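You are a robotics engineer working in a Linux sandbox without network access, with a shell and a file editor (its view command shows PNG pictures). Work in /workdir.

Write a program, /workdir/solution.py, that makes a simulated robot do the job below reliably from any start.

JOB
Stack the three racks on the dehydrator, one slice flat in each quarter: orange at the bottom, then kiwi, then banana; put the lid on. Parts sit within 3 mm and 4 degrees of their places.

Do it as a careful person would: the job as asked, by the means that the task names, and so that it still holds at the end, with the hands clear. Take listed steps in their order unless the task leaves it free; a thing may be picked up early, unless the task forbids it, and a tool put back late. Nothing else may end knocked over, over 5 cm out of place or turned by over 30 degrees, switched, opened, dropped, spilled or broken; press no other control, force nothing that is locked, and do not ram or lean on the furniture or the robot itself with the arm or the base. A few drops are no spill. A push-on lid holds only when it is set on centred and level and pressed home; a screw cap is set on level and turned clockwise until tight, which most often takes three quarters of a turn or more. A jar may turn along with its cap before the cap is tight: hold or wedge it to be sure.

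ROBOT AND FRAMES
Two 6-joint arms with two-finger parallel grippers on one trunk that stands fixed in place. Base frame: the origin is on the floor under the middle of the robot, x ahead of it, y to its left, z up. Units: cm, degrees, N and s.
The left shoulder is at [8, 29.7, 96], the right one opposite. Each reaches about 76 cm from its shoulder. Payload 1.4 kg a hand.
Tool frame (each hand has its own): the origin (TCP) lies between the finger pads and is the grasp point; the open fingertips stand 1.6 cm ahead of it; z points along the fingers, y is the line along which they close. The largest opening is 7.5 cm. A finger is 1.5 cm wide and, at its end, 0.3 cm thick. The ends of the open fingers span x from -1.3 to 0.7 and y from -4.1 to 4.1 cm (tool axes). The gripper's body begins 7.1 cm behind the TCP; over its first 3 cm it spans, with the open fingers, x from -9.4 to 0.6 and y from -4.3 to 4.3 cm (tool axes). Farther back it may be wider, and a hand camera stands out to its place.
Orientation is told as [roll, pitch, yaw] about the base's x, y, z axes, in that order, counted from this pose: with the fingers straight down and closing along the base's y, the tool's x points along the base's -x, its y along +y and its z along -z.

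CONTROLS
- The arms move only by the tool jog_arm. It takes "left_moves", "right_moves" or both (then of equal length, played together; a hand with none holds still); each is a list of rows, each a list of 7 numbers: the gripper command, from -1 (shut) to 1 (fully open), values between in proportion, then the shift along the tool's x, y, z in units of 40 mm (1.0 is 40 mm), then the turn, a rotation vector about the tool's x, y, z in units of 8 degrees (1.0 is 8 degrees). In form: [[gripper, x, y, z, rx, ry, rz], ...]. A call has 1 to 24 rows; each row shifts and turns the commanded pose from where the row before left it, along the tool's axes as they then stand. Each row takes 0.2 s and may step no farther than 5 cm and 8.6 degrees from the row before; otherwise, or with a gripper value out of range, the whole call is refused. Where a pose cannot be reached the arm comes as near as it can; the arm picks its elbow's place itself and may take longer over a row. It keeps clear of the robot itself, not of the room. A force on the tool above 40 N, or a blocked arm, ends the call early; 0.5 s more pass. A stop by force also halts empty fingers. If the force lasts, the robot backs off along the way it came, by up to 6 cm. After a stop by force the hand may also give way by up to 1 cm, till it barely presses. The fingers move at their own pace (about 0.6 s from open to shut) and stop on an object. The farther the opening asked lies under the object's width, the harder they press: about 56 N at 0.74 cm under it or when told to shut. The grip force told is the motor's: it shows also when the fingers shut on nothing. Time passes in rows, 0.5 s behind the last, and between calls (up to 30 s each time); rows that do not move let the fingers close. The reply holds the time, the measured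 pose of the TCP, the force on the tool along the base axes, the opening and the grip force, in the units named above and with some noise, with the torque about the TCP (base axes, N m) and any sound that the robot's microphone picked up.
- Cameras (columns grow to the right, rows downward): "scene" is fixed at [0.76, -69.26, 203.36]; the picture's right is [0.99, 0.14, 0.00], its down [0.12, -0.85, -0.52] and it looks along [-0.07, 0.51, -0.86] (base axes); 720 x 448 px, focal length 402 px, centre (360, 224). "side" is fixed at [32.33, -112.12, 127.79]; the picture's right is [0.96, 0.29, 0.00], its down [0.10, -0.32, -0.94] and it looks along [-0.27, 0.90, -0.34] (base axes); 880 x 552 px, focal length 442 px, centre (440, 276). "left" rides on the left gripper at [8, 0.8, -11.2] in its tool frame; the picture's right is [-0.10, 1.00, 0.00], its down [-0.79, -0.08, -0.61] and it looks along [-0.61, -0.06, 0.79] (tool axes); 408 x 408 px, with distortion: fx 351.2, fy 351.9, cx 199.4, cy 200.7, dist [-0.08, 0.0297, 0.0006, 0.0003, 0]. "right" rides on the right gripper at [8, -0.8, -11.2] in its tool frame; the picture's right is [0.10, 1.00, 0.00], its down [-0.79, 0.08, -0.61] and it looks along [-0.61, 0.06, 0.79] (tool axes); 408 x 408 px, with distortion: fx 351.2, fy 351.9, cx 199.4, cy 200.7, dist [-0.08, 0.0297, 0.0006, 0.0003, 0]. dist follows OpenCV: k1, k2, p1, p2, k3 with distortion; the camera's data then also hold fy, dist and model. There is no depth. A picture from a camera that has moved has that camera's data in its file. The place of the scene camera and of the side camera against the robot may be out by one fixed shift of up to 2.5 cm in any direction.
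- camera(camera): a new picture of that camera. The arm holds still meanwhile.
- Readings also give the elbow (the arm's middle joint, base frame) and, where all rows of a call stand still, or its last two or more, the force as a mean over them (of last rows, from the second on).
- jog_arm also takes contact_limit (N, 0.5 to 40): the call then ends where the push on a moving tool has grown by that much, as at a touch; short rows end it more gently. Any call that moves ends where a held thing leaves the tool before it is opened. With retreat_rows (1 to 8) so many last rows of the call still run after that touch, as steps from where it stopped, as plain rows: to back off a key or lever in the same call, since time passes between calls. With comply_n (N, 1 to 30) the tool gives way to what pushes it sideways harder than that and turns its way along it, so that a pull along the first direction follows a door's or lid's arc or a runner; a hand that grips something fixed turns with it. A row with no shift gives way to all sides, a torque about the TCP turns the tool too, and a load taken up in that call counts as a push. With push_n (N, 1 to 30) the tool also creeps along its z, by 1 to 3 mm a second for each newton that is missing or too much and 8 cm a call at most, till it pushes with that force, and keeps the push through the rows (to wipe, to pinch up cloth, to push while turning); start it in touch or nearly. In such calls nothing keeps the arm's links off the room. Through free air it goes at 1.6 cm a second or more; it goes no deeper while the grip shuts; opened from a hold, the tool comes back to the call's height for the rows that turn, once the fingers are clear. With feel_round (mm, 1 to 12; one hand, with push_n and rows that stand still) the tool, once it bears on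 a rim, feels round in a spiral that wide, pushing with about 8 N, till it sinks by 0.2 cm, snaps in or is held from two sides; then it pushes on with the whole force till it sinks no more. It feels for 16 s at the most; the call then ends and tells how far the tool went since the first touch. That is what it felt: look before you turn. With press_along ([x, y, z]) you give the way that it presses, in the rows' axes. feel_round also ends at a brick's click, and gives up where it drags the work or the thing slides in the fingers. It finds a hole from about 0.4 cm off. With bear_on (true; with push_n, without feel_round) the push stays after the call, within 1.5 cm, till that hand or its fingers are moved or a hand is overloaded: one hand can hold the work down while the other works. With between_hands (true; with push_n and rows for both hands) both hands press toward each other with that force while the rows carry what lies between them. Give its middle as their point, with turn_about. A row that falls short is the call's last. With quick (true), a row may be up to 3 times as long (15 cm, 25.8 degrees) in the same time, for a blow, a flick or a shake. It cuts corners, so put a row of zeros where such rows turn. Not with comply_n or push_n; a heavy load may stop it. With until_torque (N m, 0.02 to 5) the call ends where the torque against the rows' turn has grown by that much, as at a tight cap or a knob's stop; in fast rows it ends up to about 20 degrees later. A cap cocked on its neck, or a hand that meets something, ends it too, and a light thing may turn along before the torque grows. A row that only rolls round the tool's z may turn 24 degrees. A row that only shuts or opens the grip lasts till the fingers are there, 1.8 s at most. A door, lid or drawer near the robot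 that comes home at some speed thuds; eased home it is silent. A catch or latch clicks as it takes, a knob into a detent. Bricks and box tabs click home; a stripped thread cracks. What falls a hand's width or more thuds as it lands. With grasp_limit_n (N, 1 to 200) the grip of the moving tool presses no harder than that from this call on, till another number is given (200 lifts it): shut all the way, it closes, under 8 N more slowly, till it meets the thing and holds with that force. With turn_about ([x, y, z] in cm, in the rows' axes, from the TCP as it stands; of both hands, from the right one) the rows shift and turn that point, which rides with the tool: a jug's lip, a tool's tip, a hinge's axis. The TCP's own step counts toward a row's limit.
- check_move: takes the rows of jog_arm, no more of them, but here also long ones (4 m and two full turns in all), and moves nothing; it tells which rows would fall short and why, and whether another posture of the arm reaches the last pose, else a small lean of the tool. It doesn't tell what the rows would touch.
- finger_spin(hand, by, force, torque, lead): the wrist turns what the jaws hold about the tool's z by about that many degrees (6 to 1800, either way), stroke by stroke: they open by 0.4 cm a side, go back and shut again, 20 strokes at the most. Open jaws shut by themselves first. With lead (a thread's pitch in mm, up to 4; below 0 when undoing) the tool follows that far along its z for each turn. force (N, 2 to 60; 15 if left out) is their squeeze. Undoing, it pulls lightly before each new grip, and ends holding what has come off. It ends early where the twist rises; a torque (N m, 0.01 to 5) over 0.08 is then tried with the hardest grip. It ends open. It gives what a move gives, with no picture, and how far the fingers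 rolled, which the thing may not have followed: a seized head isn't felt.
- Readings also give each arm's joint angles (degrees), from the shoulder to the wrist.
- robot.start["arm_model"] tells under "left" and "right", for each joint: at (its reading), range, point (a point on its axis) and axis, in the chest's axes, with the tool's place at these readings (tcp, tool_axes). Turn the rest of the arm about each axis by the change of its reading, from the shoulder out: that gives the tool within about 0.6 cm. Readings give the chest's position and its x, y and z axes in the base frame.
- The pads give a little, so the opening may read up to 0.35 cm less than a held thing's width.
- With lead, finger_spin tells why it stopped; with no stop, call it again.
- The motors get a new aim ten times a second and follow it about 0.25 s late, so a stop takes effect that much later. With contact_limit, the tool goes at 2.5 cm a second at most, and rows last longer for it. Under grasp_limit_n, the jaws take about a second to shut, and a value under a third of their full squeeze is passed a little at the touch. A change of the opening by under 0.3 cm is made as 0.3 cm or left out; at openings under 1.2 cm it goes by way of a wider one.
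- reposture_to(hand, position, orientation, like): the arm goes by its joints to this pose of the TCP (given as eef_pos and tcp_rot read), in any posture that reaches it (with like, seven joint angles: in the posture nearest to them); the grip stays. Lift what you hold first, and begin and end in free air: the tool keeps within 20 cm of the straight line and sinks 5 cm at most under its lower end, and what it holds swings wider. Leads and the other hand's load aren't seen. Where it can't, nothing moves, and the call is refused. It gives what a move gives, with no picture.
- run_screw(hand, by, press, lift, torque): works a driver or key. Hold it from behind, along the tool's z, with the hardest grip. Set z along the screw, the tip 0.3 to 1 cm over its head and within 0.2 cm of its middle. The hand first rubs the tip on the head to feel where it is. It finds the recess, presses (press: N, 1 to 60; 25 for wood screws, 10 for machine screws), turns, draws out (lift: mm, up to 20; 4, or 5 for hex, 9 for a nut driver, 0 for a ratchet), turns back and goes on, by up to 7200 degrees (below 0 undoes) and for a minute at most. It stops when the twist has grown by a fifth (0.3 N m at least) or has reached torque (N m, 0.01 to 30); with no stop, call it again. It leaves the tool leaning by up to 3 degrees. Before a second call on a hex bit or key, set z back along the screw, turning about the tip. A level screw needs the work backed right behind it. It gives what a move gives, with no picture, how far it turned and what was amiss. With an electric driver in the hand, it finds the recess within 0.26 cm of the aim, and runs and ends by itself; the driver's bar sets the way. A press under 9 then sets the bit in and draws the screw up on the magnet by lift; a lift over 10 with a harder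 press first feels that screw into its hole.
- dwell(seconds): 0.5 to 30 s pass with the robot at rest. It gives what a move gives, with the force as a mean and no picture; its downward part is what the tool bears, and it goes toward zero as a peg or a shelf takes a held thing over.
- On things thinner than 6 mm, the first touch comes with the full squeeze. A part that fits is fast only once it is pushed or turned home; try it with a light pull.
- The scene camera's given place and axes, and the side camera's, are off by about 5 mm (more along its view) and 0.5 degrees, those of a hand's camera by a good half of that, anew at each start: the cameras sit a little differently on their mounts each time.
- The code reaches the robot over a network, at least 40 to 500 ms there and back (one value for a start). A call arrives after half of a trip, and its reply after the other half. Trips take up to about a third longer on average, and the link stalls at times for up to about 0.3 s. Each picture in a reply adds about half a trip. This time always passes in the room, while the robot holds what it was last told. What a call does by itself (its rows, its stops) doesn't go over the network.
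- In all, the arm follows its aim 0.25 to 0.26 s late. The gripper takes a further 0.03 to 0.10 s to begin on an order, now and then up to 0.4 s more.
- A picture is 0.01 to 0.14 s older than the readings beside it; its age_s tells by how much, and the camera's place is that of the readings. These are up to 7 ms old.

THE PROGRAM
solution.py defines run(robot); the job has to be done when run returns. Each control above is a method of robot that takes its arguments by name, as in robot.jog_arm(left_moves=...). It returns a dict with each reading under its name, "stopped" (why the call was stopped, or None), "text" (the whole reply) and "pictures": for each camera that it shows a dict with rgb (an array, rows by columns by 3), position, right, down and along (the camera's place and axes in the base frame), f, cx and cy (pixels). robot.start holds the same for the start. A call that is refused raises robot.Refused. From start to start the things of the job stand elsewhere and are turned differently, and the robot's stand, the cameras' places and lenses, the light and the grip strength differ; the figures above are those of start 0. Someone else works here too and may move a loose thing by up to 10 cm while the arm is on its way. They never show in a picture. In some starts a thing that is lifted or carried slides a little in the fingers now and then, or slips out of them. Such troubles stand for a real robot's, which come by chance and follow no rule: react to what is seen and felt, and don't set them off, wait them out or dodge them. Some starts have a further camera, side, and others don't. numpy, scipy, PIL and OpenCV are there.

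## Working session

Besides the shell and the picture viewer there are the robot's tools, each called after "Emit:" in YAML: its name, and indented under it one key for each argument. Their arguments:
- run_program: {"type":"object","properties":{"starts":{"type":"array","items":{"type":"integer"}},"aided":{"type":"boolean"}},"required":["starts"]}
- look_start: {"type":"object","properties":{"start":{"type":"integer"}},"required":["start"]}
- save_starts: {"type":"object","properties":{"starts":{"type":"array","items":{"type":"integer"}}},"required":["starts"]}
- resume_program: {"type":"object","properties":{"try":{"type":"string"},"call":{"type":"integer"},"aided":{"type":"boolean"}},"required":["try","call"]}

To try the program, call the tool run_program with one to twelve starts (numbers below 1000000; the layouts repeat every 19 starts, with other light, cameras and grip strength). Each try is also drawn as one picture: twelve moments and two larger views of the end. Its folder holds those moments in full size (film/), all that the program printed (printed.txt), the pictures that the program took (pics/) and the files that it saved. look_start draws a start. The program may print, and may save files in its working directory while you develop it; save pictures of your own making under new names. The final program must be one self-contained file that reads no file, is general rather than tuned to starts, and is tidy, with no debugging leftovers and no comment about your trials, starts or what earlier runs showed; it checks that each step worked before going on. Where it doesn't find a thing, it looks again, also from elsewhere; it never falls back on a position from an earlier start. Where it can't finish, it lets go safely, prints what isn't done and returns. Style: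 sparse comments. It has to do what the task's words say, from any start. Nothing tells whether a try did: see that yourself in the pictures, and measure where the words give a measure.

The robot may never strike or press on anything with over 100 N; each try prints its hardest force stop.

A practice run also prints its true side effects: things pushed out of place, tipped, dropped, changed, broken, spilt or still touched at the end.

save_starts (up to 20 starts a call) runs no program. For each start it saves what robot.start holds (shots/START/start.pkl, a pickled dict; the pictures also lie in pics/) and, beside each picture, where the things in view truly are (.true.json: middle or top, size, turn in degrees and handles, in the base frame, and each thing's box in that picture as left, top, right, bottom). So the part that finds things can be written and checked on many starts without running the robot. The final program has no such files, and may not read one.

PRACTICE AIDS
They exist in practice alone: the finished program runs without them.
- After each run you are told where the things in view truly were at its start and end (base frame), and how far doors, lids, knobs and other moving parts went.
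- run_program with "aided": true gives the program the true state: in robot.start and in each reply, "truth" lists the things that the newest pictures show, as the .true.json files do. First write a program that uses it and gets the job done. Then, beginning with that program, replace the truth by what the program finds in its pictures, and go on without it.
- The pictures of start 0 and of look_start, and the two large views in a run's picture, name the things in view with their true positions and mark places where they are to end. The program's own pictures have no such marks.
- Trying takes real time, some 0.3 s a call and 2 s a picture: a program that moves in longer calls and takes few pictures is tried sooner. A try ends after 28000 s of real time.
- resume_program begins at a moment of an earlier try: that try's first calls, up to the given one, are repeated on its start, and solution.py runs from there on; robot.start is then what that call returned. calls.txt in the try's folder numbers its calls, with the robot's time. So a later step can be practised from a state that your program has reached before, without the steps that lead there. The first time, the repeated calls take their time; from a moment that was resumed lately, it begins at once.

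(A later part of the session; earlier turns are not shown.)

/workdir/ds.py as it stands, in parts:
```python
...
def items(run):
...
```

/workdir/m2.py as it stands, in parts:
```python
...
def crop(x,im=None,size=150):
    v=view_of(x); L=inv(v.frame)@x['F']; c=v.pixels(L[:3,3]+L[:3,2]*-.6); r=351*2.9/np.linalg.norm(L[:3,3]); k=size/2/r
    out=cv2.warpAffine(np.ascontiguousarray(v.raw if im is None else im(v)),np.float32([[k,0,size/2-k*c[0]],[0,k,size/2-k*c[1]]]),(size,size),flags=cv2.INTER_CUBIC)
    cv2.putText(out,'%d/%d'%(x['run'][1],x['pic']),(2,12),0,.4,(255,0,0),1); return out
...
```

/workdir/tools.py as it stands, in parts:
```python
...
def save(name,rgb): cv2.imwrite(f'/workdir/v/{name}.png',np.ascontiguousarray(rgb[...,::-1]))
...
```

Emit:
run_program:
  starts: [300,301,302,303,304,305,306,307,308,309,310,311]

```text
start 300: the program ran to its end; ended at 1090 s after 535 calls; force stops 0; side effects: none; picture: runs/049_start300/film.png
truly, at the start (base frame, cm): dehydrator base middle [52.0, 30.3, 78.2], turned -96.0 degrees; drying rack middle [50.4, 51.8, 76.0], turned -96.0 degrees; orange slice middle [55.0, 12.2, 75.0], turned 89.0 degrees; orange slice middle [54.9, 4.8, 75.0], turned 139.0 degrees; orange slice middle [54.8, -2.6, 75.0], turned -171.0 degrees; orange slice middle [54.7, -10.0, 75.0], turned -121.0 degrees; drying rack middle [71.6, 53.1, 76.0], turned -99.0 degrees; kiwi slice middle [48.0, 12.3, 75.0], turned 89.0 degrees; kiwi slice middle [47.9, 4.9, 75.0], turned 139.0 degrees; kiwi slice middle [47.8, -2.5, 75.0], turned -171.0 degrees; kiwi slice middle [47.7, -9.9, 75.0], turned -121.0 degrees; drying rack middle [50.4, 72.3, 76.0], turned -90.0 degrees; banana slice middle [40.7, 11.2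, 75.1], turned 47.0 degrees; banana slice middle [41.9, 5.0, 75.1], turned 139.0 degrees; banana slice middle [41.8, -2.4, 75.1], turned -171.0 degrees; banana slice middle [41.7, -9.8, 75.1], turned -121.0 degrees
truly, at the end (base frame, cm): dehydrator base middle [52.0, 30.3, 78.2], turned -96.0 degrees; drying rack middle [52.0, 30.4, 83.8], turned -96.0 degrees; orange slice middle [48.1, 35.1, 82.7], turned -167.0 degrees; orange slice middle [55.8, 25.5, 82.7], turned 167.0 degrees; orange slice middle [56.8, 34.2, 82.7], turned -34.0 degrees; drying rack middle [52.0, 30.4, 90.4], turned -96.0 degrees; kiwi slice middle [47.2, 26.4, 86.0], turned 112.0 degrees; kiwi slice middle [55.9, 25.4, 86.0], turned 123.0 degrees; kiwi slice middle [56.8, 34.2, 86.0], turned -98.0 degrees; kiwi slice middle [48.1, 35.1, 86.0], turned -72.0 degrees; drying rack middle [52.0, 30.3, 87.1], turned -96.0 degrees; banana slice middle [47.2, 26.4, 89.4], turned 50.0 degrees; banana slice middle [48.2, 35.0, 89.4], turned 177.0 degrees; banana slice middle [55.9, 25.5, 89.4], turned -142.0 degrees; banana slice middle [56.9, 34.2, 89.4], turned -77.0 degrees; dehydrator lid middle [51.9, 30.4, 93.6], turned -96.0 degrees

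start 301: the program ran to its end; ended at 1009 s after 520 calls; force stops 0; side effects: none; picture: runs/049_start301/film.png
truly, at the start (base frame, cm): dehydrator base middle [49.5, 29.9, 78.2], turned 88.0 degrees; drying rack middle [47.9, 50.4, 76.0], turned -90.0 degrees; orange slice middle [56.0, 14.1, 75.0], turned 92.0 degrees; orange slice middle [56.2, 6.8, 75.0], turned 142.0 degrees; orange slice middle [56.4, -0.6, 75.0], turned -168.0 degrees; orange slice middle [56.7, -8.0, 75.0], turned -118.0 degrees; drying rack middle [69.6, 56.5, 76.0], turned -86.0 degrees; kiwi slice middle [49.0, 13.9, 75.0], turned 92.0 degrees; kiwi slice middle [49.2, 6.5, 75.0], turned 142.0 degrees; kiwi slice middle [49.4, -0.9, 75.0], turned -168.0 degrees; kiwi slice middle [49.7, -8.3, 75.0], turned -118.0 degrees; drying rack middle [48.3, 75.8, 76.0], turned -87.0 degrees; banana slice middle [40.9, 12.5, 75.1], turned -148.0 degrees; banana slice middle [43.2, 6.3, 75.1], turned 142.0 degrees; banana slice middle [43.4, -1.1, 75.1], turned -168.0 degrees; banana slice middle [43.4, -6.2, 75.1], turned 176.0 degrees
truly, at the end (base frame, cm): dehydrator base middle [49.5, 29.9, 78.2], turned 88.0 degrees; drying rack middle [49.5, 29.8, 83.8], turned -92.0 degrees; orange slice middle [53.8, 25.4, 82.7], turned 174.0 degrees; orange slice middle [54.1, 34.0, 82.7], turned -35.0 degrees; drying rack middle [49.5, 29.8, 90.4], turned -92.0 degrees; kiwi slice middle [45.0, 25.6, 86.0], turned 154.0 degrees; kiwi slice middle [45.2, 34.3, 86.0], turned 180.0 degrees; kiwi slice middle [54.0, 34.1, 86.0], turned -86.0 degrees; kiwi slice middle [53.7, 25.3, 86.0], turned -113.0 degrees; drying rack middle [49.5, 29.8, 87.1], turned -92.0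 degrees; banana slice middle [45.1, 34.3, 89.4], turned -140.0 degrees; banana slice middle [44.9, 25.6, 89.4], turned 163.0 degrees; banana slice middle [54.0, 34.0, 89.4], turned -125.0 degrees; banana slice middle [53.8, 25.3, 89.4], turned -152.0 degrees; dehydrator lid middle [49.4, 29.9, 93.6], turned -92.0 degrees

start 302: the program ran to its end; ended at 1265 s after 635 calls; force stops 0; side effects: none; picture: runs/049_start302/film.png
truly, at the start (base frame, cm): dehydrator base middle [53.8, 21.7, 78.2], turned -106.0 degrees; drying rack middle [53.9, 42.9, 76.0], turned -101.0 degrees; orange slice middle [57.9, 4.8, 75.0], turned 81.0 degrees; orange slice middle [56.7, -2.5, 75.0], turned 131.0 degrees; orange slice middle [55.5, -9.8, 75.0], turned -179.0 degrees; orange slice middle [54.4, -17.1, 75.0], turned -129.0 degrees; drying rack middle [77.8, 41.2, 76.0], turned -92.0 degrees; kiwi slice middle [51.0, 5.9, 75.0], turned 81.0 degrees; kiwi slice middle [49.8, -1.4, 75.0], turned 131.0 degrees; kiwi slice middle [48.6, -8.7, 75.0], turned -179.0 degrees; kiwi slice middle [47.5, -16.0, 75.0], turned -129.0 degrees; drying rack middle [64.1, 73.0, 76.0], turned -47.0 degrees; banana slice middle [45.0, 6.9, 75.1], turned 81.0 degrees; banana slice middle [41.5, -1.5, 75.1], turned 93.0 degrees; banana slice middle [42.0, -9.5, 75.1], turned 158.0 degrees; banana slice middle [39.6, -16.5, 75.1], turned -108.0 degrees
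truly, at the end (base frame, cm): dehydrator base middle [53.8, 21.7, 78.2], turned -106.0 degrees; drying rack middle [53.8, 21.7, 83.8], turned -106.0 degrees; orange slice middle [56.7, 16.3, 82.7], turned 97.0 degrees; orange slice middle [59.1, 24.7, 82.7], turned -113.0 degrees; orange slice middle [48.4, 18.8, 82.7], turned 171.0 degrees; drying rack middle [53.7, 21.7, 90.4], turned -106.0 degrees; kiwi slice middle [48.3, 18.6, 86.0], turned 89.0 degrees; kiwi slice middle [56.8, 16.3, 86.0], turned 144.0 degrees; kiwi slice middle [50.7, 27.2, 86.0], turned -146.0 degrees; kiwi slice middle [59.2, 24.6, 86.0], turned -60.0 degrees; drying rack middle [53.8, 21.6, 87.1], turned -106.0 degrees; banana slice middle [50.7, 27.0, 89.4], turned 109.0 degrees; banana slice middle [48.3, 18.7, 89.4], turned 86.0 degrees; banana slice middle [56.8, 16.2, 89.4], turned -168.0 degrees; banana slice middle [59.1, 24.7, 89.4], turned -60.0 degrees; dehydrator lid middle [53.7, 21.8, 93.6], turned 74.0 degrees

start 303: the program ran to its end; ended at 1192 s after 601 calls; force stops 0; side effects: none; picture: runs/049_start303/film.png
truly, at the start (base frame, cm): dehydrator base middle [53.6, 16.9, 78.2], turned -93.0 degrees; drying rack middle [52.0, 42.2, 76.0], turned -86.0 degrees; orange slice middle [58.5, 1.6, 75.0], turned 87.0 degrees; orange slice middle [58.1, -5.7, 75.0], turned 137.0 degrees; orange slice middle [57.6, -13.1, 75.0], turned -173.0 degrees; orange slice middle [57.2, -20.5, 75.0], turned -123.0 degrees; drying rack middle [73.9, 40.2, 76.0], turned 175.0 degrees; kiwi slice middle [51.5, 2.1, 75.0], turned 87.0 degrees; kiwi slice middle [51.1, -5.3, 75.0], turned 137.0 degrees; kiwi slice middle [50.6, -12.7, 75.0], turned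 -173.0 degrees; kiwi slice middle [50.2, -20.1, 75.0], turned -123.0 degrees; drying rack middle [52.4, 64.5, 76.0], turned 176.0 degrees; banana slice middle [45.5, 2.4, 75.1], turned 87.0 degrees; banana slice middle [45.1, -5.0, 75.1], turned 137.0 degrees; banana slice middle [44.7, -12.4, 75.1], turned -173.0 degrees; banana slice middle [44.2, -19.7, 75.1], turned -123.0 degrees
truly, at the end (base frame, cm): dehydrator base middle [53.6, 16.9, 78.2], turned -93.0 degrees; drying rack middle [53.7, 16.9, 83.8], turned 177.0 degrees; orange slice middle [58.3, 21.0, 82.7], turned 135.0 degrees; orange slice middle [57.7, 12.3, 82.7], turned 128.0 degrees; orange slice middle [49.0, 12.8, 82.7], turned 160.0 degrees; orange slice middle [49.5, 21.5, 82.7], turned -103.0 degrees; drying rack middle [53.6, 17.0, 90.4], turned 176.0 degrees; kiwi slice middle [49.5, 21.7, 86.0], turned 93.0 degrees; kiwi slice middle [58.2, 21.0, 86.0], turned -177.0 degrees; kiwi slice middle [57.7, 12.4, 86.0], turned -171.0 degrees; kiwi slice middle [49.1, 12.7, 86.0], turned -115.0 degrees; drying rack middle [53.7, 17.0, 87.1], turned 86.0 degrees; banana slice middle [49.4, 21.5, 89.4], turned 129.0 degrees; banana slice middle [48.8, 12.9, 89.4], turned 153.0 degrees; banana slice middle [58.2, 21.1, 89.4], turned -128.0 degrees; banana slice middle [57.7, 12.3, 89.4], turned -91.0 degrees

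start 304: the program ran to its end; ended at 1265 s after 623 calls; force stops 0; side effects: none; picture: runs/049_start304/film.png
truly, at the start (base frame, cm): dehydrator base middle [49.5, 28.6, 78.2], turned 95.0 degrees; drying rack middle [44.2, 48.3, 76.0], turned -81.0 degrees; orange slice middle [55.4, 11.0, 75.0], turned 97.0 degrees; orange slice middle [56.3, 3.7, 75.0], turned 147.0 degrees; orange slice middle [57.2, -3.7, 75.0], turned -163.0 degrees; orange slice middle [69.5, -11.7, 74.5], turned -106.0 degrees; drying rack middle [65.8, 59.0, 76.0], turned -84.0 degrees; kiwi slice middle [48.4, 10.2, 75.0], turned 97.0 degrees; kiwi slice middle [49.3, 2.8, 75.0], turned 147.0 degrees; kiwi slice middle [50.3, -4.5, 75.0], turned -163.0 degrees; kiwi slice middle [51.2, -11.9, 75.0], turned -113.0 degrees; drying rack middle [40.6, 77.7, 76.0], turned -77.0 degrees; banana slice middle [40.7, 6.4, 75.1], turned 14.0 degrees; banana slice middle [41.4, 0.5, 75.1], turned 44.0 degrees; banana slice middle [44.3, -5.3, 75.1], turned -163.0 degrees; banana slice middle [45.2, -12.6, 75.1], turned -113.0 degrees
truly, at the end (base frame, cm): dehydrator base middle [49.5, 28.6, 78.2], turned 95.0 degrees; drying rack middle [49.6, 28.6, 83.8], turned -175.0 degrees; orange slice middle [54.3, 24.6, 82.7], turned 76.0 degrees; orange slice middle [45.6, 23.9, 82.7], turned 151.0 degrees; orange slice middle [53.5, 33.4, 82.7], turned -84.0 degrees; orange slice middle [44.7, 32.6, 82.7], turned -40.0 degrees; drying rack middle [49.6, 28.7, 90.4], turned -85.0 degrees; kiwi slice middle [45.5, 23.8, 86.0], turned 131.0 degrees; kiwi slice middle [53.5, 33.3, 86.0], turned -134.0 degrees; kiwi slice middle [44.9, 32.6, 86.0], turned -109.0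 degrees; kiwi slice middle [54.3, 24.6, 86.0], turned -100.0 degrees; drying rack middle [49.6, 28.6, 87.1], turned -175.0 degrees; banana slice middle [45.5, 23.9, 89.4], turned -6.0 degrees; banana slice middle [44.8, 32.6, 89.4], turned 38.0 degrees; banana slice middle [54.2, 24.7, 89.4], turned -126.0 degrees; banana slice middle [53.5, 33.4, 89.4], turned -71.0 degrees

start 305: the program ran to its end; ended at 1009 s after 552 calls; force stops 0; side effects: none; picture: runs/049_start305/film.png
truly, at the start (base frame, cm): dehydrator base middle [50.6, 27.7, 78.2], turned -89.0 degrees; drying rack middle [48.6, 51.5, 76.0], turned -94.0 degrees; orange slice middle [56.1, 9.2, 75.0], turned 87.0 degrees; orange slice middle [55.8, 1.8, 75.0], turned 137.0 degrees; orange slice middle [55.4, -5.6, 75.0], turned -173.0 degrees; orange slice middle [55.0, -13.0, 75.0], turned -123.0 degrees; drying rack middle [72.8, 58.5, 76.0], turned -177.0 degrees; kiwi slice middle [49.1, 9.6, 75.0], turned 87.0 degrees; kiwi slice middle [48.8, 2.2, 75.0], turned 137.0 degrees; kiwi slice middle [48.4, -5.2, 75.0], turned -173.0 degrees; kiwi slice middle [48.0, -12.6, 75.0], turned -123.0 degrees; drying rack middle [49.1, 74.2, 76.0], turned -15.0 degrees; banana slice middle [43.2, 9.9, 75.1], turned 87.0 degrees; banana slice middle [42.8, 2.5, 75.1], turned 137.0 degrees; banana slice middle [42.4, -4.9, 75.1], turned -173.0 degrees; banana slice middle [42.0, -12.3, 75.1], turned -123.0 degrees
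truly, at the end (base frame, cm): dehydrator base middle [50.6, 27.7, 78.2], turned -89.0 degrees; drying rack middle [50.7, 27.8, 83.8], turned -89.0 degrees; orange slice middle [46.3, 23.4, 82.7], turned 7.0 degrees; orange slice middle [46.3, 32.2, 82.7], turned -162.0 degrees; orange slice middle [55.0, 23.6, 82.7], turned -177.0 degrees; orange slice middle [54.9, 32.1, 82.7], turned -32.0 degrees; drying rack middle [50.6, 27.7, 90.4], turned -179.0 degrees; kiwi slice middle [46.2, 32.0, 86.0], turned 83.0 degrees; kiwi slice middle [55.0, 23.4, 86.0], turned 129.0 degrees; kiwi slice middle [54.9, 32.1, 86.0], turned -97.0 degrees; kiwi slice middle [46.3, 23.3, 86.0], turned -84.0 degrees; drying rack middle [50.6, 27.7, 87.1], turned -89.0 degrees; banana slice middle [55.0, 32.2, 89.4], turned 118.0 degrees; banana slice middle [46.1, 32.1, 89.4], turned 178.0 degrees; banana slice middle [46.2, 23.2, 89.4], turned -140.0 degrees; banana slice middle [55.1, 23.5, 89.4], turned -83.0 degrees

start 306: the program ran to its end; ended at 911 s after 555 calls; force stops 0; side effects: none; picture: runs/049_start306/film.png
truly, at the start (base frame, cm): dehydrator base middle [38.4, 40.6, 78.2], turned -48.0 degrees; drying rack middle [21.3, 57.2, 76.0], turned -62.0 degrees; orange slice middle [50.5, 27.2, 75.0], turned 122.0 degrees; orange slice middle [54.4, 20.9, 75.0], turned 172.0 degrees; orange slice middle [58.3, 14.6, 75.0], turned -138.0 degrees; orange slice middle [62.1, 8.3, 75.0], turned -88.0 degrees; drying rack middle [40.4, 68.1, 76.0], turned 39.0 degrees; kiwi slice middle [44.6, 23.5, 75.0], turned 122.0 degrees; kiwi slice middle [48.4, 17.2, 75.0], turned 172.0 degrees; kiwi slice middle [52.3, 10.9, 75.0], turned -138.0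 degrees; kiwi slice middle [56.2, 4.6, 75.0], turned -88.0 degrees; drying rack middle [10.2, 79.5, 76.0], turned 106.0 degrees; banana slice middle [39.4, 20.4, 75.1], turned 122.0 degrees; banana slice middle [43.3, 14.1, 75.1], turned 172.0 degrees; banana slice middle [47.2, 7.8, 75.1], turned -138.0 degrees; banana slice middle [51.1, 1.5, 75.1], turned -88.0 degrees
truly, at the end (base frame, cm): dehydrator base middle [38.4, 40.6, 78.2], turned -48.0 degrees; drying rack middle [38.5, 40.6, 83.8], turned -138.0 degrees; orange slice middle [38.9, 46.7, 82.7], turned -41.0 degrees; orange slice middle [44.5, 40.2, 82.7], turned -72.0 degrees; drying rack middle [38.4, 40.6, 87.1], turned -48.0 degrees; kiwi slice middle [32.2, 41.0, 86.0], turned 129.0 degrees; kiwi slice middle [38.1, 34.5, 86.0], turned -87.0 degrees; kiwi slice middle [38.8, 46.7, 86.0], turned -36.0 degrees; kiwi slice middle [44.6, 40.3, 86.0], turned -56.0 degrees; drying rack middle [38.5, 40.6, 90.4], turned 42.0 degrees; banana slice middle [38.9, 46.8, 89.4], turned 169.0 degrees; banana slice middle [32.3, 40.9, 89.4], turned -147.0 degrees; banana slice middle [44.6, 40.2, 89.4], turned -86.0 degrees; banana slice middle [38.0, 34.4, 89.4], turned -62.0 degrees; dehydrator lid middle [38.4, 40.6, 93.6], turned -138.0 degrees

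start 307: the program ran to its end; ended at 1469 s after 827 calls; force stops 0; side effects: none; picture: runs/049_start307/film.png
truly, at the start (base frame, cm): dehydrator base middle [55.7, 9.7, 78.2], turned 179.0 degrees; drying rack middle [48.6, 34.1, 76.0], turned -99.0 degrees; orange slice middle [56.1, -8.2, 75.0], turned 90.0 degrees; orange slice middle [56.1, -15.6, 75.0], turned 140.0 degrees; orange slice middle [56.1, -23.0, 75.0], turned -170.0 degrees; orange slice middle [56.1, -30.4, 75.0], turned -120.0 degrees; drying rack middle [72.0, 34.9, 76.0], turned 167.0 degrees; kiwi slice middle [49.1, -8.2, 75.0], turned 90.0 degrees; kiwi slice middle [49.1, -15.6, 75.0], turned 140.0 degrees; kiwi slice middle [49.1, -23.0, 75.0], turned -170.0 degrees; kiwi slice middle [49.1, -30.4, 75.0], turned -120.0 degrees; drying rack middle [53.5, 60.7, 76.0], turned 144.0 degrees; banana slice middle [43.1, -8.2, 75.1], turned 90.0 degrees; banana slice middle [43.1, -15.6, 75.1], turned 140.0 degrees; banana slice middle [43.1, -23.0, 75.1], turned -170.0 degrees; banana slice middle [41.0, -31.9, 75.1], turned 151.0 degrees
truly, at the end (base frame, cm): dehydrator base middle [55.7, 9.7, 78.2], turned 179.0 degrees; drying rack middle [55.8, 9.7, 83.8], turned 179.0 degrees; orange slice middle [59.9, 5.2, 82.7], turned 54.0 degrees; orange slice middle [51.2, 5.5, 82.7], turned 108.0 degrees; orange slice middle [51.5, 14.1, 82.7], turned -107.0 degrees; orange slice middle [60.2, 14.0, 82.7], turned 36.0 degrees; drying rack middle [55.7, 9.8, 90.4], turned 179.0 degrees; kiwi slice middle [51.5, 14.1, 86.0], turned 137.0 degrees; kiwi slice middle [59.9, 5.3, 86.0], turned 165.0 degrees; kiwi slice middle [51.2, 5.3, 86.0], turned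 -137.0 degrees; kiwi slice middle [60.2, 13.9, 86.0], turned 3.0 degrees; drying rack middle [55.7, 9.7, 87.1], turned 89.0 degrees; banana slice middle [51.4, 14.3, 89.4], turned 129.0 degrees; banana slice middle [51.2, 5.4, 89.4], turned 169.0 degrees; banana slice middle [60.2, 14.0, 89.4], turned -130.0 degrees; banana slice middle [60.0, 5.2, 89.4], turned -143.0 degrees

start 308: the program ran to its end; ended at 1057 s after 565 calls; force stops 0; side effects: none; picture: runs/049_start308/film.png
truly, at the start (base frame, cm): dehydrator base middle [49.3, 18.4, 78.2], turned -115.0 degrees; drying rack middle [57.2, 41.3, 76.0], turned -120.0 degrees; orange slice middle [43.7, 2.5, 75.0], turned 58.0 degrees; orange slice middle [39.8, -3.8, 75.0], turned 108.0 degrees; orange slice middle [35.9, -10.1, 75.0], turned 158.0 degrees; orange slice middle [32.0, -16.4, 75.0], turned -152.0 degrees; drying rack middle [77.0, 28.9, 76.0], turned 140.0 degrees; kiwi slice middle [37.7, 6.2, 75.0], turned 58.0 degrees; kiwi slice middle [33.8, -0.1, 75.0], turned 108.0 degrees; kiwi slice middle [29.9, -6.4, 75.0], turned 158.0 degrees; kiwi slice middle [26.1, -12.7, 75.0], turned -152.0 degrees; drying rack middle [75.2, 57.7, 76.0], turned -53.0 degrees; banana slice middle [30.7, 9.6, 75.1], turned -147.0 degrees; banana slice middle [28.7, 3.1, 75.1], turned 108.0 degrees; banana slice middle [24.8, -3.2, 75.1], turned 158.0 degrees; banana slice middle [21.0, -9.5, 75.1], turned -152.0 degrees
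truly, at the end (base frame, cm): dehydrator base middle [49.3, 18.4, 78.2], turned -115.0 degrees; drying rack middle [49.4, 18.4, 83.8], turned 155.0 degrees; orange slice middle [43.5, 16.3, 82.7], turned -161.0 degrees; orange slice middle [55.1, 20.3, 82.7], turned -130.0 degrees; orange slice middle [47.4, 24.2, 82.7], turned -67.0 degrees; drying rack middle [49.3, 18.3, 90.4], turned 155.0 degrees; kiwi slice middle [43.5, 16.2, 86.0], turned 148.0 degrees; kiwi slice middle [55.0, 20.4, 86.0], turned 174.0 degrees; kiwi slice middle [47.2, 24.2, 86.0], turned -146.0 degrees; kiwi slice middle [51.4, 12.5, 86.0], turned -142.0 degrees; drying rack middle [49.3, 18.3, 87.1], turned -115.0 degrees; banana slice middle [51.4, 12.5, 89.4], turned -136.0 degrees; banana slice middle [55.2, 20.5, 89.4], turned 149.0 degrees; banana slice middle [47.3, 24.1, 89.4], turned -152.0 degrees; banana slice middle [43.6, 16.2, 89.4], turned -37.0 degrees; dehydrator lid middle [49.3, 18.5, 93.6], turned 155.0 degrees

start 309: the program ran to its end; ended at 903 s after 511 calls; force stops 0; side effects: none; picture: runs/049_start309/film.png
truly, at the start (base frame, cm): dehydrator base middle [44.5, 38.1, 78.2], turned -112.0 degrees; drying rack middle [46.7, 61.3, 76.0], turned -99.0 degrees; orange slice middle [45.8, 20.5, 75.0], turned 79.0 degrees; orange slice middle [44.4, 13.2, 75.0], turned 129.0 degrees; orange slice middle [43.0, 5.9, 75.0], turned 179.0 degrees; orange slice middle [50.8, -6.5, 74.5], turned 113.0 degrees; drying rack middle [70.3, 64.1, 76.0], turned 12.0 degrees; kiwi slice middle [38.9, 21.8, 75.0], turned 79.0 degrees; kiwi slice middle [37.5, 14.5, 75.0], turned 129.0 degrees; kiwi slice middle [36.1, 7.2, 75.0], turned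 179.0 degrees; kiwi slice middle [34.7, 0.0, 75.0], turned -131.0 degrees; drying rack middle [48.7, 84.9, 76.0], turned -169.0 degrees; banana slice middle [33.0, 22.9, 75.1], turned 79.0 degrees; banana slice middle [31.6, 15.6, 75.1], turned 129.0 degrees; banana slice middle [30.2, 8.4, 75.1], turned 179.0 degrees; banana slice middle [28.8, 1.1, 75.1], turned -131.0 degrees
truly, at the end (base frame, cm): dehydrator base middle [44.5, 38.1, 78.2], turned -112.0 degrees; drying rack middle [44.5, 38.1, 83.8], turned -112.0 degrees; orange slice middle [42.2, 43.9, 82.7], turned 176.0 degrees; orange slice middle [46.9, 32.5, 82.7], turned 141.0 degrees; orange slice middle [50.2, 40.5, 82.7], turned 178.0 degrees; drying rack middle [44.5, 38.1, 87.1], turned -22.0 degrees; kiwi slice middle [38.8, 35.7, 86.0], turned 151.0 degrees; kiwi slice middle [46.9, 32.5, 86.0], turned 91.0 degrees; kiwi slice middle [50.3, 40.5, 86.0], turned -129.0 degrees; kiwi slice middle [42.3, 43.8, 86.0], turned -64.0 degrees; drying rack middle [44.5, 38.1, 90.4], turned 157.0 degrees; banana slice middle [38.7, 35.8, 89.4], turned 102.0 degrees; banana slice middle [50.2, 40.5, 89.4], turned 171.0 degrees; banana slice middle [42.1, 43.8, 89.4], turned -109.0 degrees; banana slice middle [46.9, 32.5, 89.4], turned -73.0 degrees; dehydrator lid middle [44.4, 38.1, 93.6], turned -113.0 degrees

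start 310: the program ran to its end; ended at 1122 s after 680 calls; force stops 0; side effects: none; picture: runs/049_start310/film.png
truly, at the start (base frame, cm): dehydrator base middle [53.6, 19.1, 78.2], turned -82.0 degrees; drying rack middle [47.8, 40.6, 76.0], turned -86.0 degrees; orange slice middle [57.2, 1.5, 75.0], turned 92.0 degrees; orange slice middle [57.5, -5.9, 75.0], turned 142.0 degrees; orange slice middle [57.7, -13.3, 75.0], turned -168.0 degrees; orange slice middle [58.0, -20.7, 75.0], turned -118.0 degrees; drying rack middle [72.1, 43.9, 76.0], turned 17.0 degrees; kiwi slice middle [50.2, 1.2, 75.0], turned 92.0 degrees; kiwi slice middle [50.5, -6.2, 75.0], turned 142.0 degrees; kiwi slice middle [50.7, -13.6, 75.0], turned -168.0 degrees; kiwi slice middle [51.0, -21.0, 75.0], turned -118.0 degrees; drying rack middle [46.9, 62.8, 76.0], turned -101.0 degrees; banana slice middle [44.2, 1.0, 75.1], turned 92.0 degrees; banana slice middle [44.5, -6.4, 75.1], turned 142.0 degrees; banana slice middle [44.7, -13.8, 75.1], turned -168.0 degrees; banana slice middle [45.0, -21.2, 75.1], turned -118.0 degrees
truly, at the end (base frame, cm): dehydrator base middle [53.6, 19.1, 78.2], turned -82.0 degrees; drying rack middle [53.7, 19.1, 87.1], turned -172.0 degrees; orange slice middle [57.4, 23.9, 82.7], turned 165.0 degrees; orange slice middle [58.5, 15.5, 82.7], turned 135.0 degrees; orange slice middle [49.9, 14.1, 82.7], turned -168.0 degrees; orange slice middle [48.6, 22.8, 82.7], turned -75.0 degrees; drying rack middle [53.6, 19.1, 90.4], turned 8.0 degrees; kiwi slice middle [48.9, 22.9, 86.0], turned 140.0 degrees; kiwi slice middle [49.9, 14.2, 86.0], turned 175.0 degrees; kiwi slice middle [58.5, 15.5, 86.0], turned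 -150.0 degrees; kiwi slice middle [57.5, 24.0, 86.0], turned -80.0 degrees; drying rack middle [53.6, 19.1, 83.8], turned -172.0 degrees; banana slice middle [48.5, 22.9, 89.4], turned 163.0 degrees; banana slice middle [49.9, 14.3, 89.4], turned 160.0 degrees; banana slice middle [57.3, 24.1, 89.4], turned -110.0 degrees; banana slice middle [58.6, 15.4, 89.4], turned -75.0 degrees

start 311: the program ran to its end; ended at 1127 s after 560 calls; force stops 0; side effects: none; picture: runs/049_start311/film.png
truly, at the start (base frame, cm): dehydrator base middle [55.0, 19.4, 78.2], turned -98.0 degrees; drying rack middle [53.1, 42.4, 76.0], turned -23.0 degrees; orange slice middle [56.0, 3.2, 75.0], turned 79.0 degrees; orange slice middle [54.5, -4.1, 75.0], turned 129.0 degrees; orange slice middle [53.1, -11.4, 75.0], turned 179.0 degrees; orange slice middle [60.8, -21.7, 74.5], turned -1.0 degrees; drying rack middle [76.8, 43.3, 76.0], turned -98.0 degrees; kiwi slice middle [49.1, 4.5, 75.0], turned 79.0 degrees; kiwi slice middle [47.7, -2.8, 75.0], turned 129.0 degrees; kiwi slice middle [46.2, -10.0, 75.0], turned 179.0 degrees; kiwi slice middle [44.8, -17.3, 75.0], turned -131.0 degrees; drying rack middle [59.4, 64.4, 76.0], turned -97.0 degrees; banana slice middle [43.0, 7.5, 75.1], turned 60.0 degrees; banana slice middle [41.6, 0.6, 75.1], turned -97.0 degrees; banana slice middle [40.4, -8.9, 75.1], turned 179.0 degrees; banana slice middle [38.9, -16.1, 75.1], turned -131.0 degrees
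truly, at the end (base frame, cm): dehydrator base middle [55.0, 19.4, 78.2], turned -98.0 degrees; drying rack middle [55.0, 19.3, 83.8], turned -98.0 degrees; orange slice middle [50.1, 15.6, 82.7], turned 136.0 degrees; orange slice middle [59.8, 23.1, 82.7], turned -104.0 degrees; orange slice middle [51.1, 24.3, 82.7], turned 76.0 degrees; drying rack middle [55.0, 19.4, 90.4], turned -98.0 degrees; kiwi slice middle [51.2, 24.4, 86.0], turned 91.0 degrees; kiwi slice middle [50.1, 15.7, 86.0], turned 151.0 degrees; kiwi slice middle [58.7, 14.5, 86.0], turned -149.0 degrees; kiwi slice middle [59.9, 23.1, 86.0], turned -58.0 degrees; drying rack middle [55.0, 19.4, 87.1], turned -98.0 degrees; banana slice middle [51.3, 24.4, 89.4], turned 133.0 degrees; banana slice middle [60.1, 23.1, 89.4], turned -59.0 degrees; banana slice middle [50.1, 15.6, 89.4], turned -149.0 degrees; banana slice middle [58.7, 14.6, 89.4], turned -96.0 degrees; dehydrator lid middle [55.0, 19.5, 93.6], turned -98.0 degrees
```

```bash
cd /workdir && cmp solution.py final_C.py && echo same; ls runs/049_start303 | head -20; for s in $(seq 300 311); do echo -n "$s: "; cat runs/049_start$s/printed.txt | head -3; echo; done; python3 - <<'E'
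from PIL import Image
ims=[Image.open(f'/workdir/runs/049_start{s}/film.png') for s in range(300,312)]
print(ims[0].size)
W=Image.new('RGB',(480*4,300*3))
for i,im in enumerate(ims):
    W.paste(im.crop((0,600,640,1000)).resize((480,300)),(480*(i%4),300*(i//4)))
W.save('/workdir/v/end049.png')
E
```

```text
same
calls.txt
film
film.png
pics
printed.txt
solution.py
300: 
301: 
302: 
303: 
304: 
305: 
306: 
307: 
308: 
309: 
310: 
311: 
(1280, 1000)
```

View /workdir/v/end049.png

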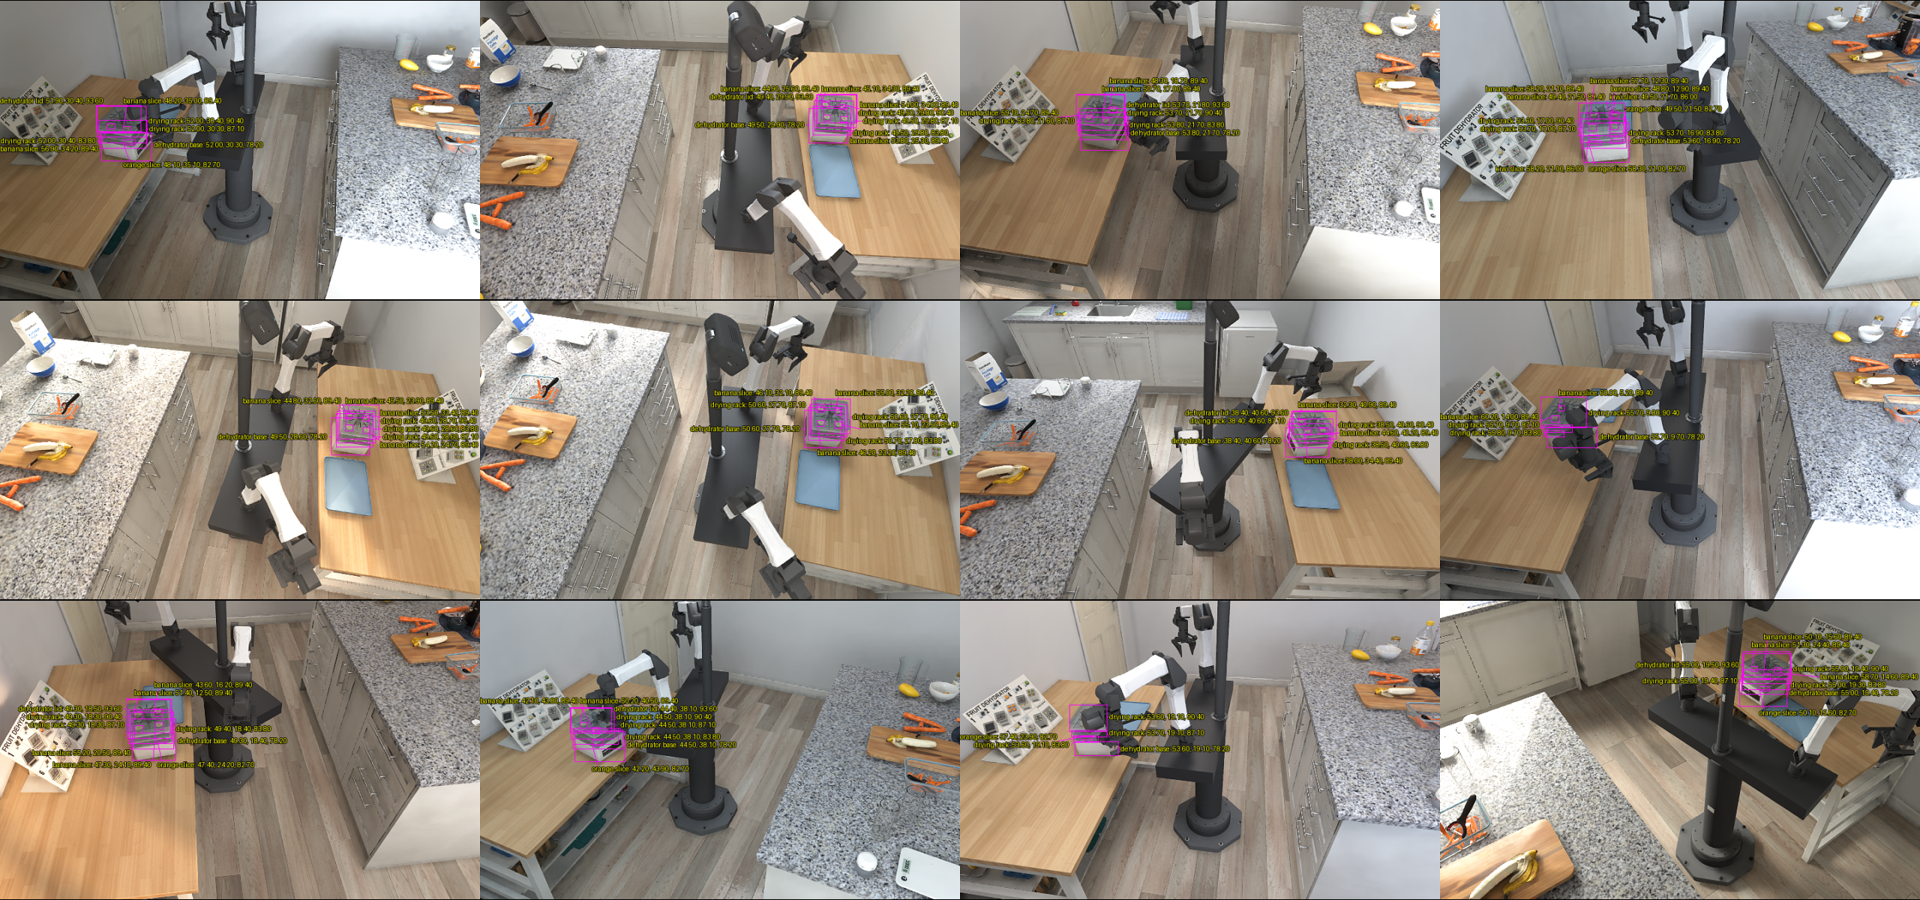

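```bash
cd /workdir && ls runs/049_start303/pics | tail -6; tail -4 runs/049_start303/calls.txt | cut -c1-200; python3 - <<'E'
from PIL import Image
import glob
W=Image.new('RGB',(408*4,408*3))
for i,s in enumerate(range(300,312)):
    f=sorted(glob.glob(f'/workdir/runs/049_start{s}/pics/*left*.png'))[-1]
    print(f.split('/')[-1],end=' ')
    W.paste(Image.open(f).resize((408,408)),(408*(i%4),408*(i//4)))
W.save('/workdir/v/last049.png')
E
cat > o49.py <<'E'
import numpy as np
D={
300:((52.0,30.3,-96),[(52.0,30.4,-96),(52.0,30.3,-96),(52.0,30.4,-96)],(51.9,30.4,-96),[[(48.1,35.1),(55.8,25.5),(56.8,34.2)],[(47.2,26.4),(55.9,25.4),(56.8,34.2),(48.1,35.1)],[(47.2,26.4),(48.2,35.0),(55.9,25.5),(56.9,34.2)]]),
301:((49.5,29.9,88),[(49.5,29.8,-92)]*3,(49.4,29.9,-92),[[(53.8,25.4),(54.1,34.0)],[(45.0,25.6),(45.2,34.3),(54.0,34.1),(53.7,25.3)],[(45.1,34.3),(44.9,25.6),(54.0,34.0),(53.8,25.3)]]),
302:((53.8,21.7,-106),[(53.8,21.7,-106),(53.8,21.6,-106),(53.7,21.7,-106)],(53.7,21.8,74),[[(56.7,16.3),(59.1,24.7),(48.4,18.8)],[(48.3,18.6),(56.8,16.3),(50.7,27.2),(59.2,24.6)],[(50.7,27.0),(48.3,18.7),(56.8,16.2),(59.1,24.7)]]),
303:((53.6,16.9,-93),[(53.7,16.9,177),(53.7,17.0,86),(53.6,17.0,176)],None,[[(58.3,21.0),(57.7,12.3),(49.0,12.8),(49.5,21.5)],[(49.5,21.7),(58.2,21.0),(57.7,12.4),(49.1,12.7)],[(49.4,21.5),(48.8,12.9),(58.2,21.1),(57.7,12.3)]]),
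304:((49.5,28.6,95),[(49.6,28.6,-175),(49.6,28.6,-175),(49.6,28.7,-85)],None,[[(54.3,24.6),(45.6,23.9),(53.5,33.4),(44.7,32.6)],[(45.5,23.8),(53.5,33.3),(44.9,32.6),(54.3,24.6)],[(45.5,23.9),(44.8,32.6),(54.2,24.7),(53.5,33.4)]]),
305:((50.6,27.7,-89),[(50.7,27.8,-89),(50.6,27.7,-89),(50.6,27.7,-179)],None,[[(46.3,23.4),(46.3,32.2),(55.0,23.6),(54.9,32.1)],[(46.2,32.0),(55.0,23.4),(54.9,32.1),(46.3,23.3)],[(55.0,32.2),(46.1,32.1),(46.2,23.2),(55.1,23.5)]]),
306:((38.4,40.6,-48),[(38.5,40.6,-138),(38.4,40.6,-48),(38.5,40.6,42)],(38.4,40.6,-138),[[(38.9,46.7),(44.5,40.2)],[(32.2,41.0),(38.1,34.5),(38.8,46.7),(44.6,40.3)],[(38.9,46.8),(32.3,40.9),(44.6,40.2),(38.0,34.4)]]),
307:((55.7,9.7,179),[(55.8,9.7,179),(55.7,9.7,89),(55.7,9.8,179)],None,[[(59.9,5.2),(51.2,5.5),(51.5,14.1),(60.2,14.0)],[(51.5,14.1),(59.9,5.3),(51.2,5.3),(60.2,13.9)],[(51.4,14.3),(51.2,5.4),(60.2,14.0),(60.0,5.2)]]),
308:((49.3,18.4,-115),[(49.4,18.4,155),(49.3,18.3,-115),(49.3,18.3,155)],(49.3,18.5,155),[[(43.5,16.3),(55.1,20.3),(47.4,24.2)],[(43.5,16.2),(55.0,20.4),(47.2,24.2),(51.4,12.5)],[(51.4,12.5),(55.2,20.5),(47.3,24.1),(43.6,16.2)]]),
309:((44.5,38.1,-112),[(44.5,38.1,-112),(44.5,38.1,-22),(44.5,38.1,157)],(44.4,38.1,-113),[[(42.2,43.9),(46.9,32.5),(50.2,40.5)],[(38.8,35.7),(46.9,32.5),(50.3,40.5),(42.3,43.8)],[(38.7,35.8),(50.2,40.5),(42.1,43.8),(46.9,32.5)]]),
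310:((53.6,19.1,-82),[(53.6,19.1,-172),(53.7,19.1,-172),(53.6,19.1,8)],None,[[(57.4,23.9),(58.5,15.5),(49.9,14.1),(48.6,22.8)],[(48.9,22.9),(49.9,14.2),(58.5,15.5),(57.5,24.0)],[(48.5,22.9),(49.9,14.3),(57.3,24.1),(58.6,15.4)]]),
311:((55.0,19.4,-98),[(55.0,19.3,-98),(55.0,19.4,-98),(55.0,19.4,-98)],(55.0,19.5,-98),[[(50.1,15.6),(59.8,23.1),(51.1,24.3)],[(51.2,24.4),(50.1,15.7),(58.7,14.5),(59.9,23.1)],[(51.3,24.4),(60.1,23.1),(50.1,15.6),(58.7,14.6)]]),
}
def off(p,f):
    a=np.radians(f[2]); R=np.array([[np.cos(a),np.sin(a)],[-np.sin(a),np.cos(a)]])
    return 10*np.linalg.norm(abs(R@(np.array(p)-f[:2]))-4.38)
if __name__=='__main__':
  for s,(b,rs,l,sl) in D.items():
    print(s,'racks %.1f'%max(10*np.hypot(r[0]-b[0],r[1]-b[1]) for r in rs),'lid',l and '%.1f'%(10*np.hypot(l[0]-b[0],l[1]-b[1])),
      'slices/rack %.1f'%max(off(p,r) for r,ps in zip(rs,sl) for p in ps),'slices/base %.1f'%max(off(p,b) for ps in sl for p in ps), 'listed',sum(map(len,sl)))
E
python3 o49.py
```

```text
647_left.json
647_left.png
651_left.json
651_left.png
653_left.json
653_left.png
598 1185.1 s camera
599 1186.7 s jog_arm
600 1187.0 s camera
601 1192.3 s jog_arm
587_left.png 570_left.png 689_left.png 653_left.png 677_left.png 602_left.png 604_left.png 879_left.png 617_left.png 560_left.png 732_left.png 612_left.png 300 racks 1.0 lid 1.4 slices/rack 2.4 slices/base 1.5 listed 11
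301 racks 1.0 lid 1.0 slices/rack 1.8 slices/base 2.2 listed 10
302 racks 1.0 lid 1.4 slices/rack 2.1 slices/base 1.5 listed 11
303 racks 1.4 lid None slices/rack 2.5 slices/base 2.4 listed 12
304 racks 1.4 lid None slices/rack 1.6 slices/base 1.5 listed 12
305 racks 1.4 lid None slices/rack 1.9 slices/base 2.5 listed 12
306 racks 1.0 lid 0.0 slices/rack 2.0 slices/base 2.0 listed 10
307 racks 1.0 lid None slices/rack 2.1 slices/base 1.4 listed 12
308 racks 1.0 lid 1.0 slices/rack 2.5 slices/base 2.2 listed 11
309 racks 0.0 lid 1.0 slices/rack 2.2 slices/base 2.2 listed 11
310 racks 1.0 lid None slices/rack 1.9 slices/base 2.6 listed 12
311 racks 1.0 lid 1.0 slices/rack 1.8 slices/base 1.8 listed 11
```

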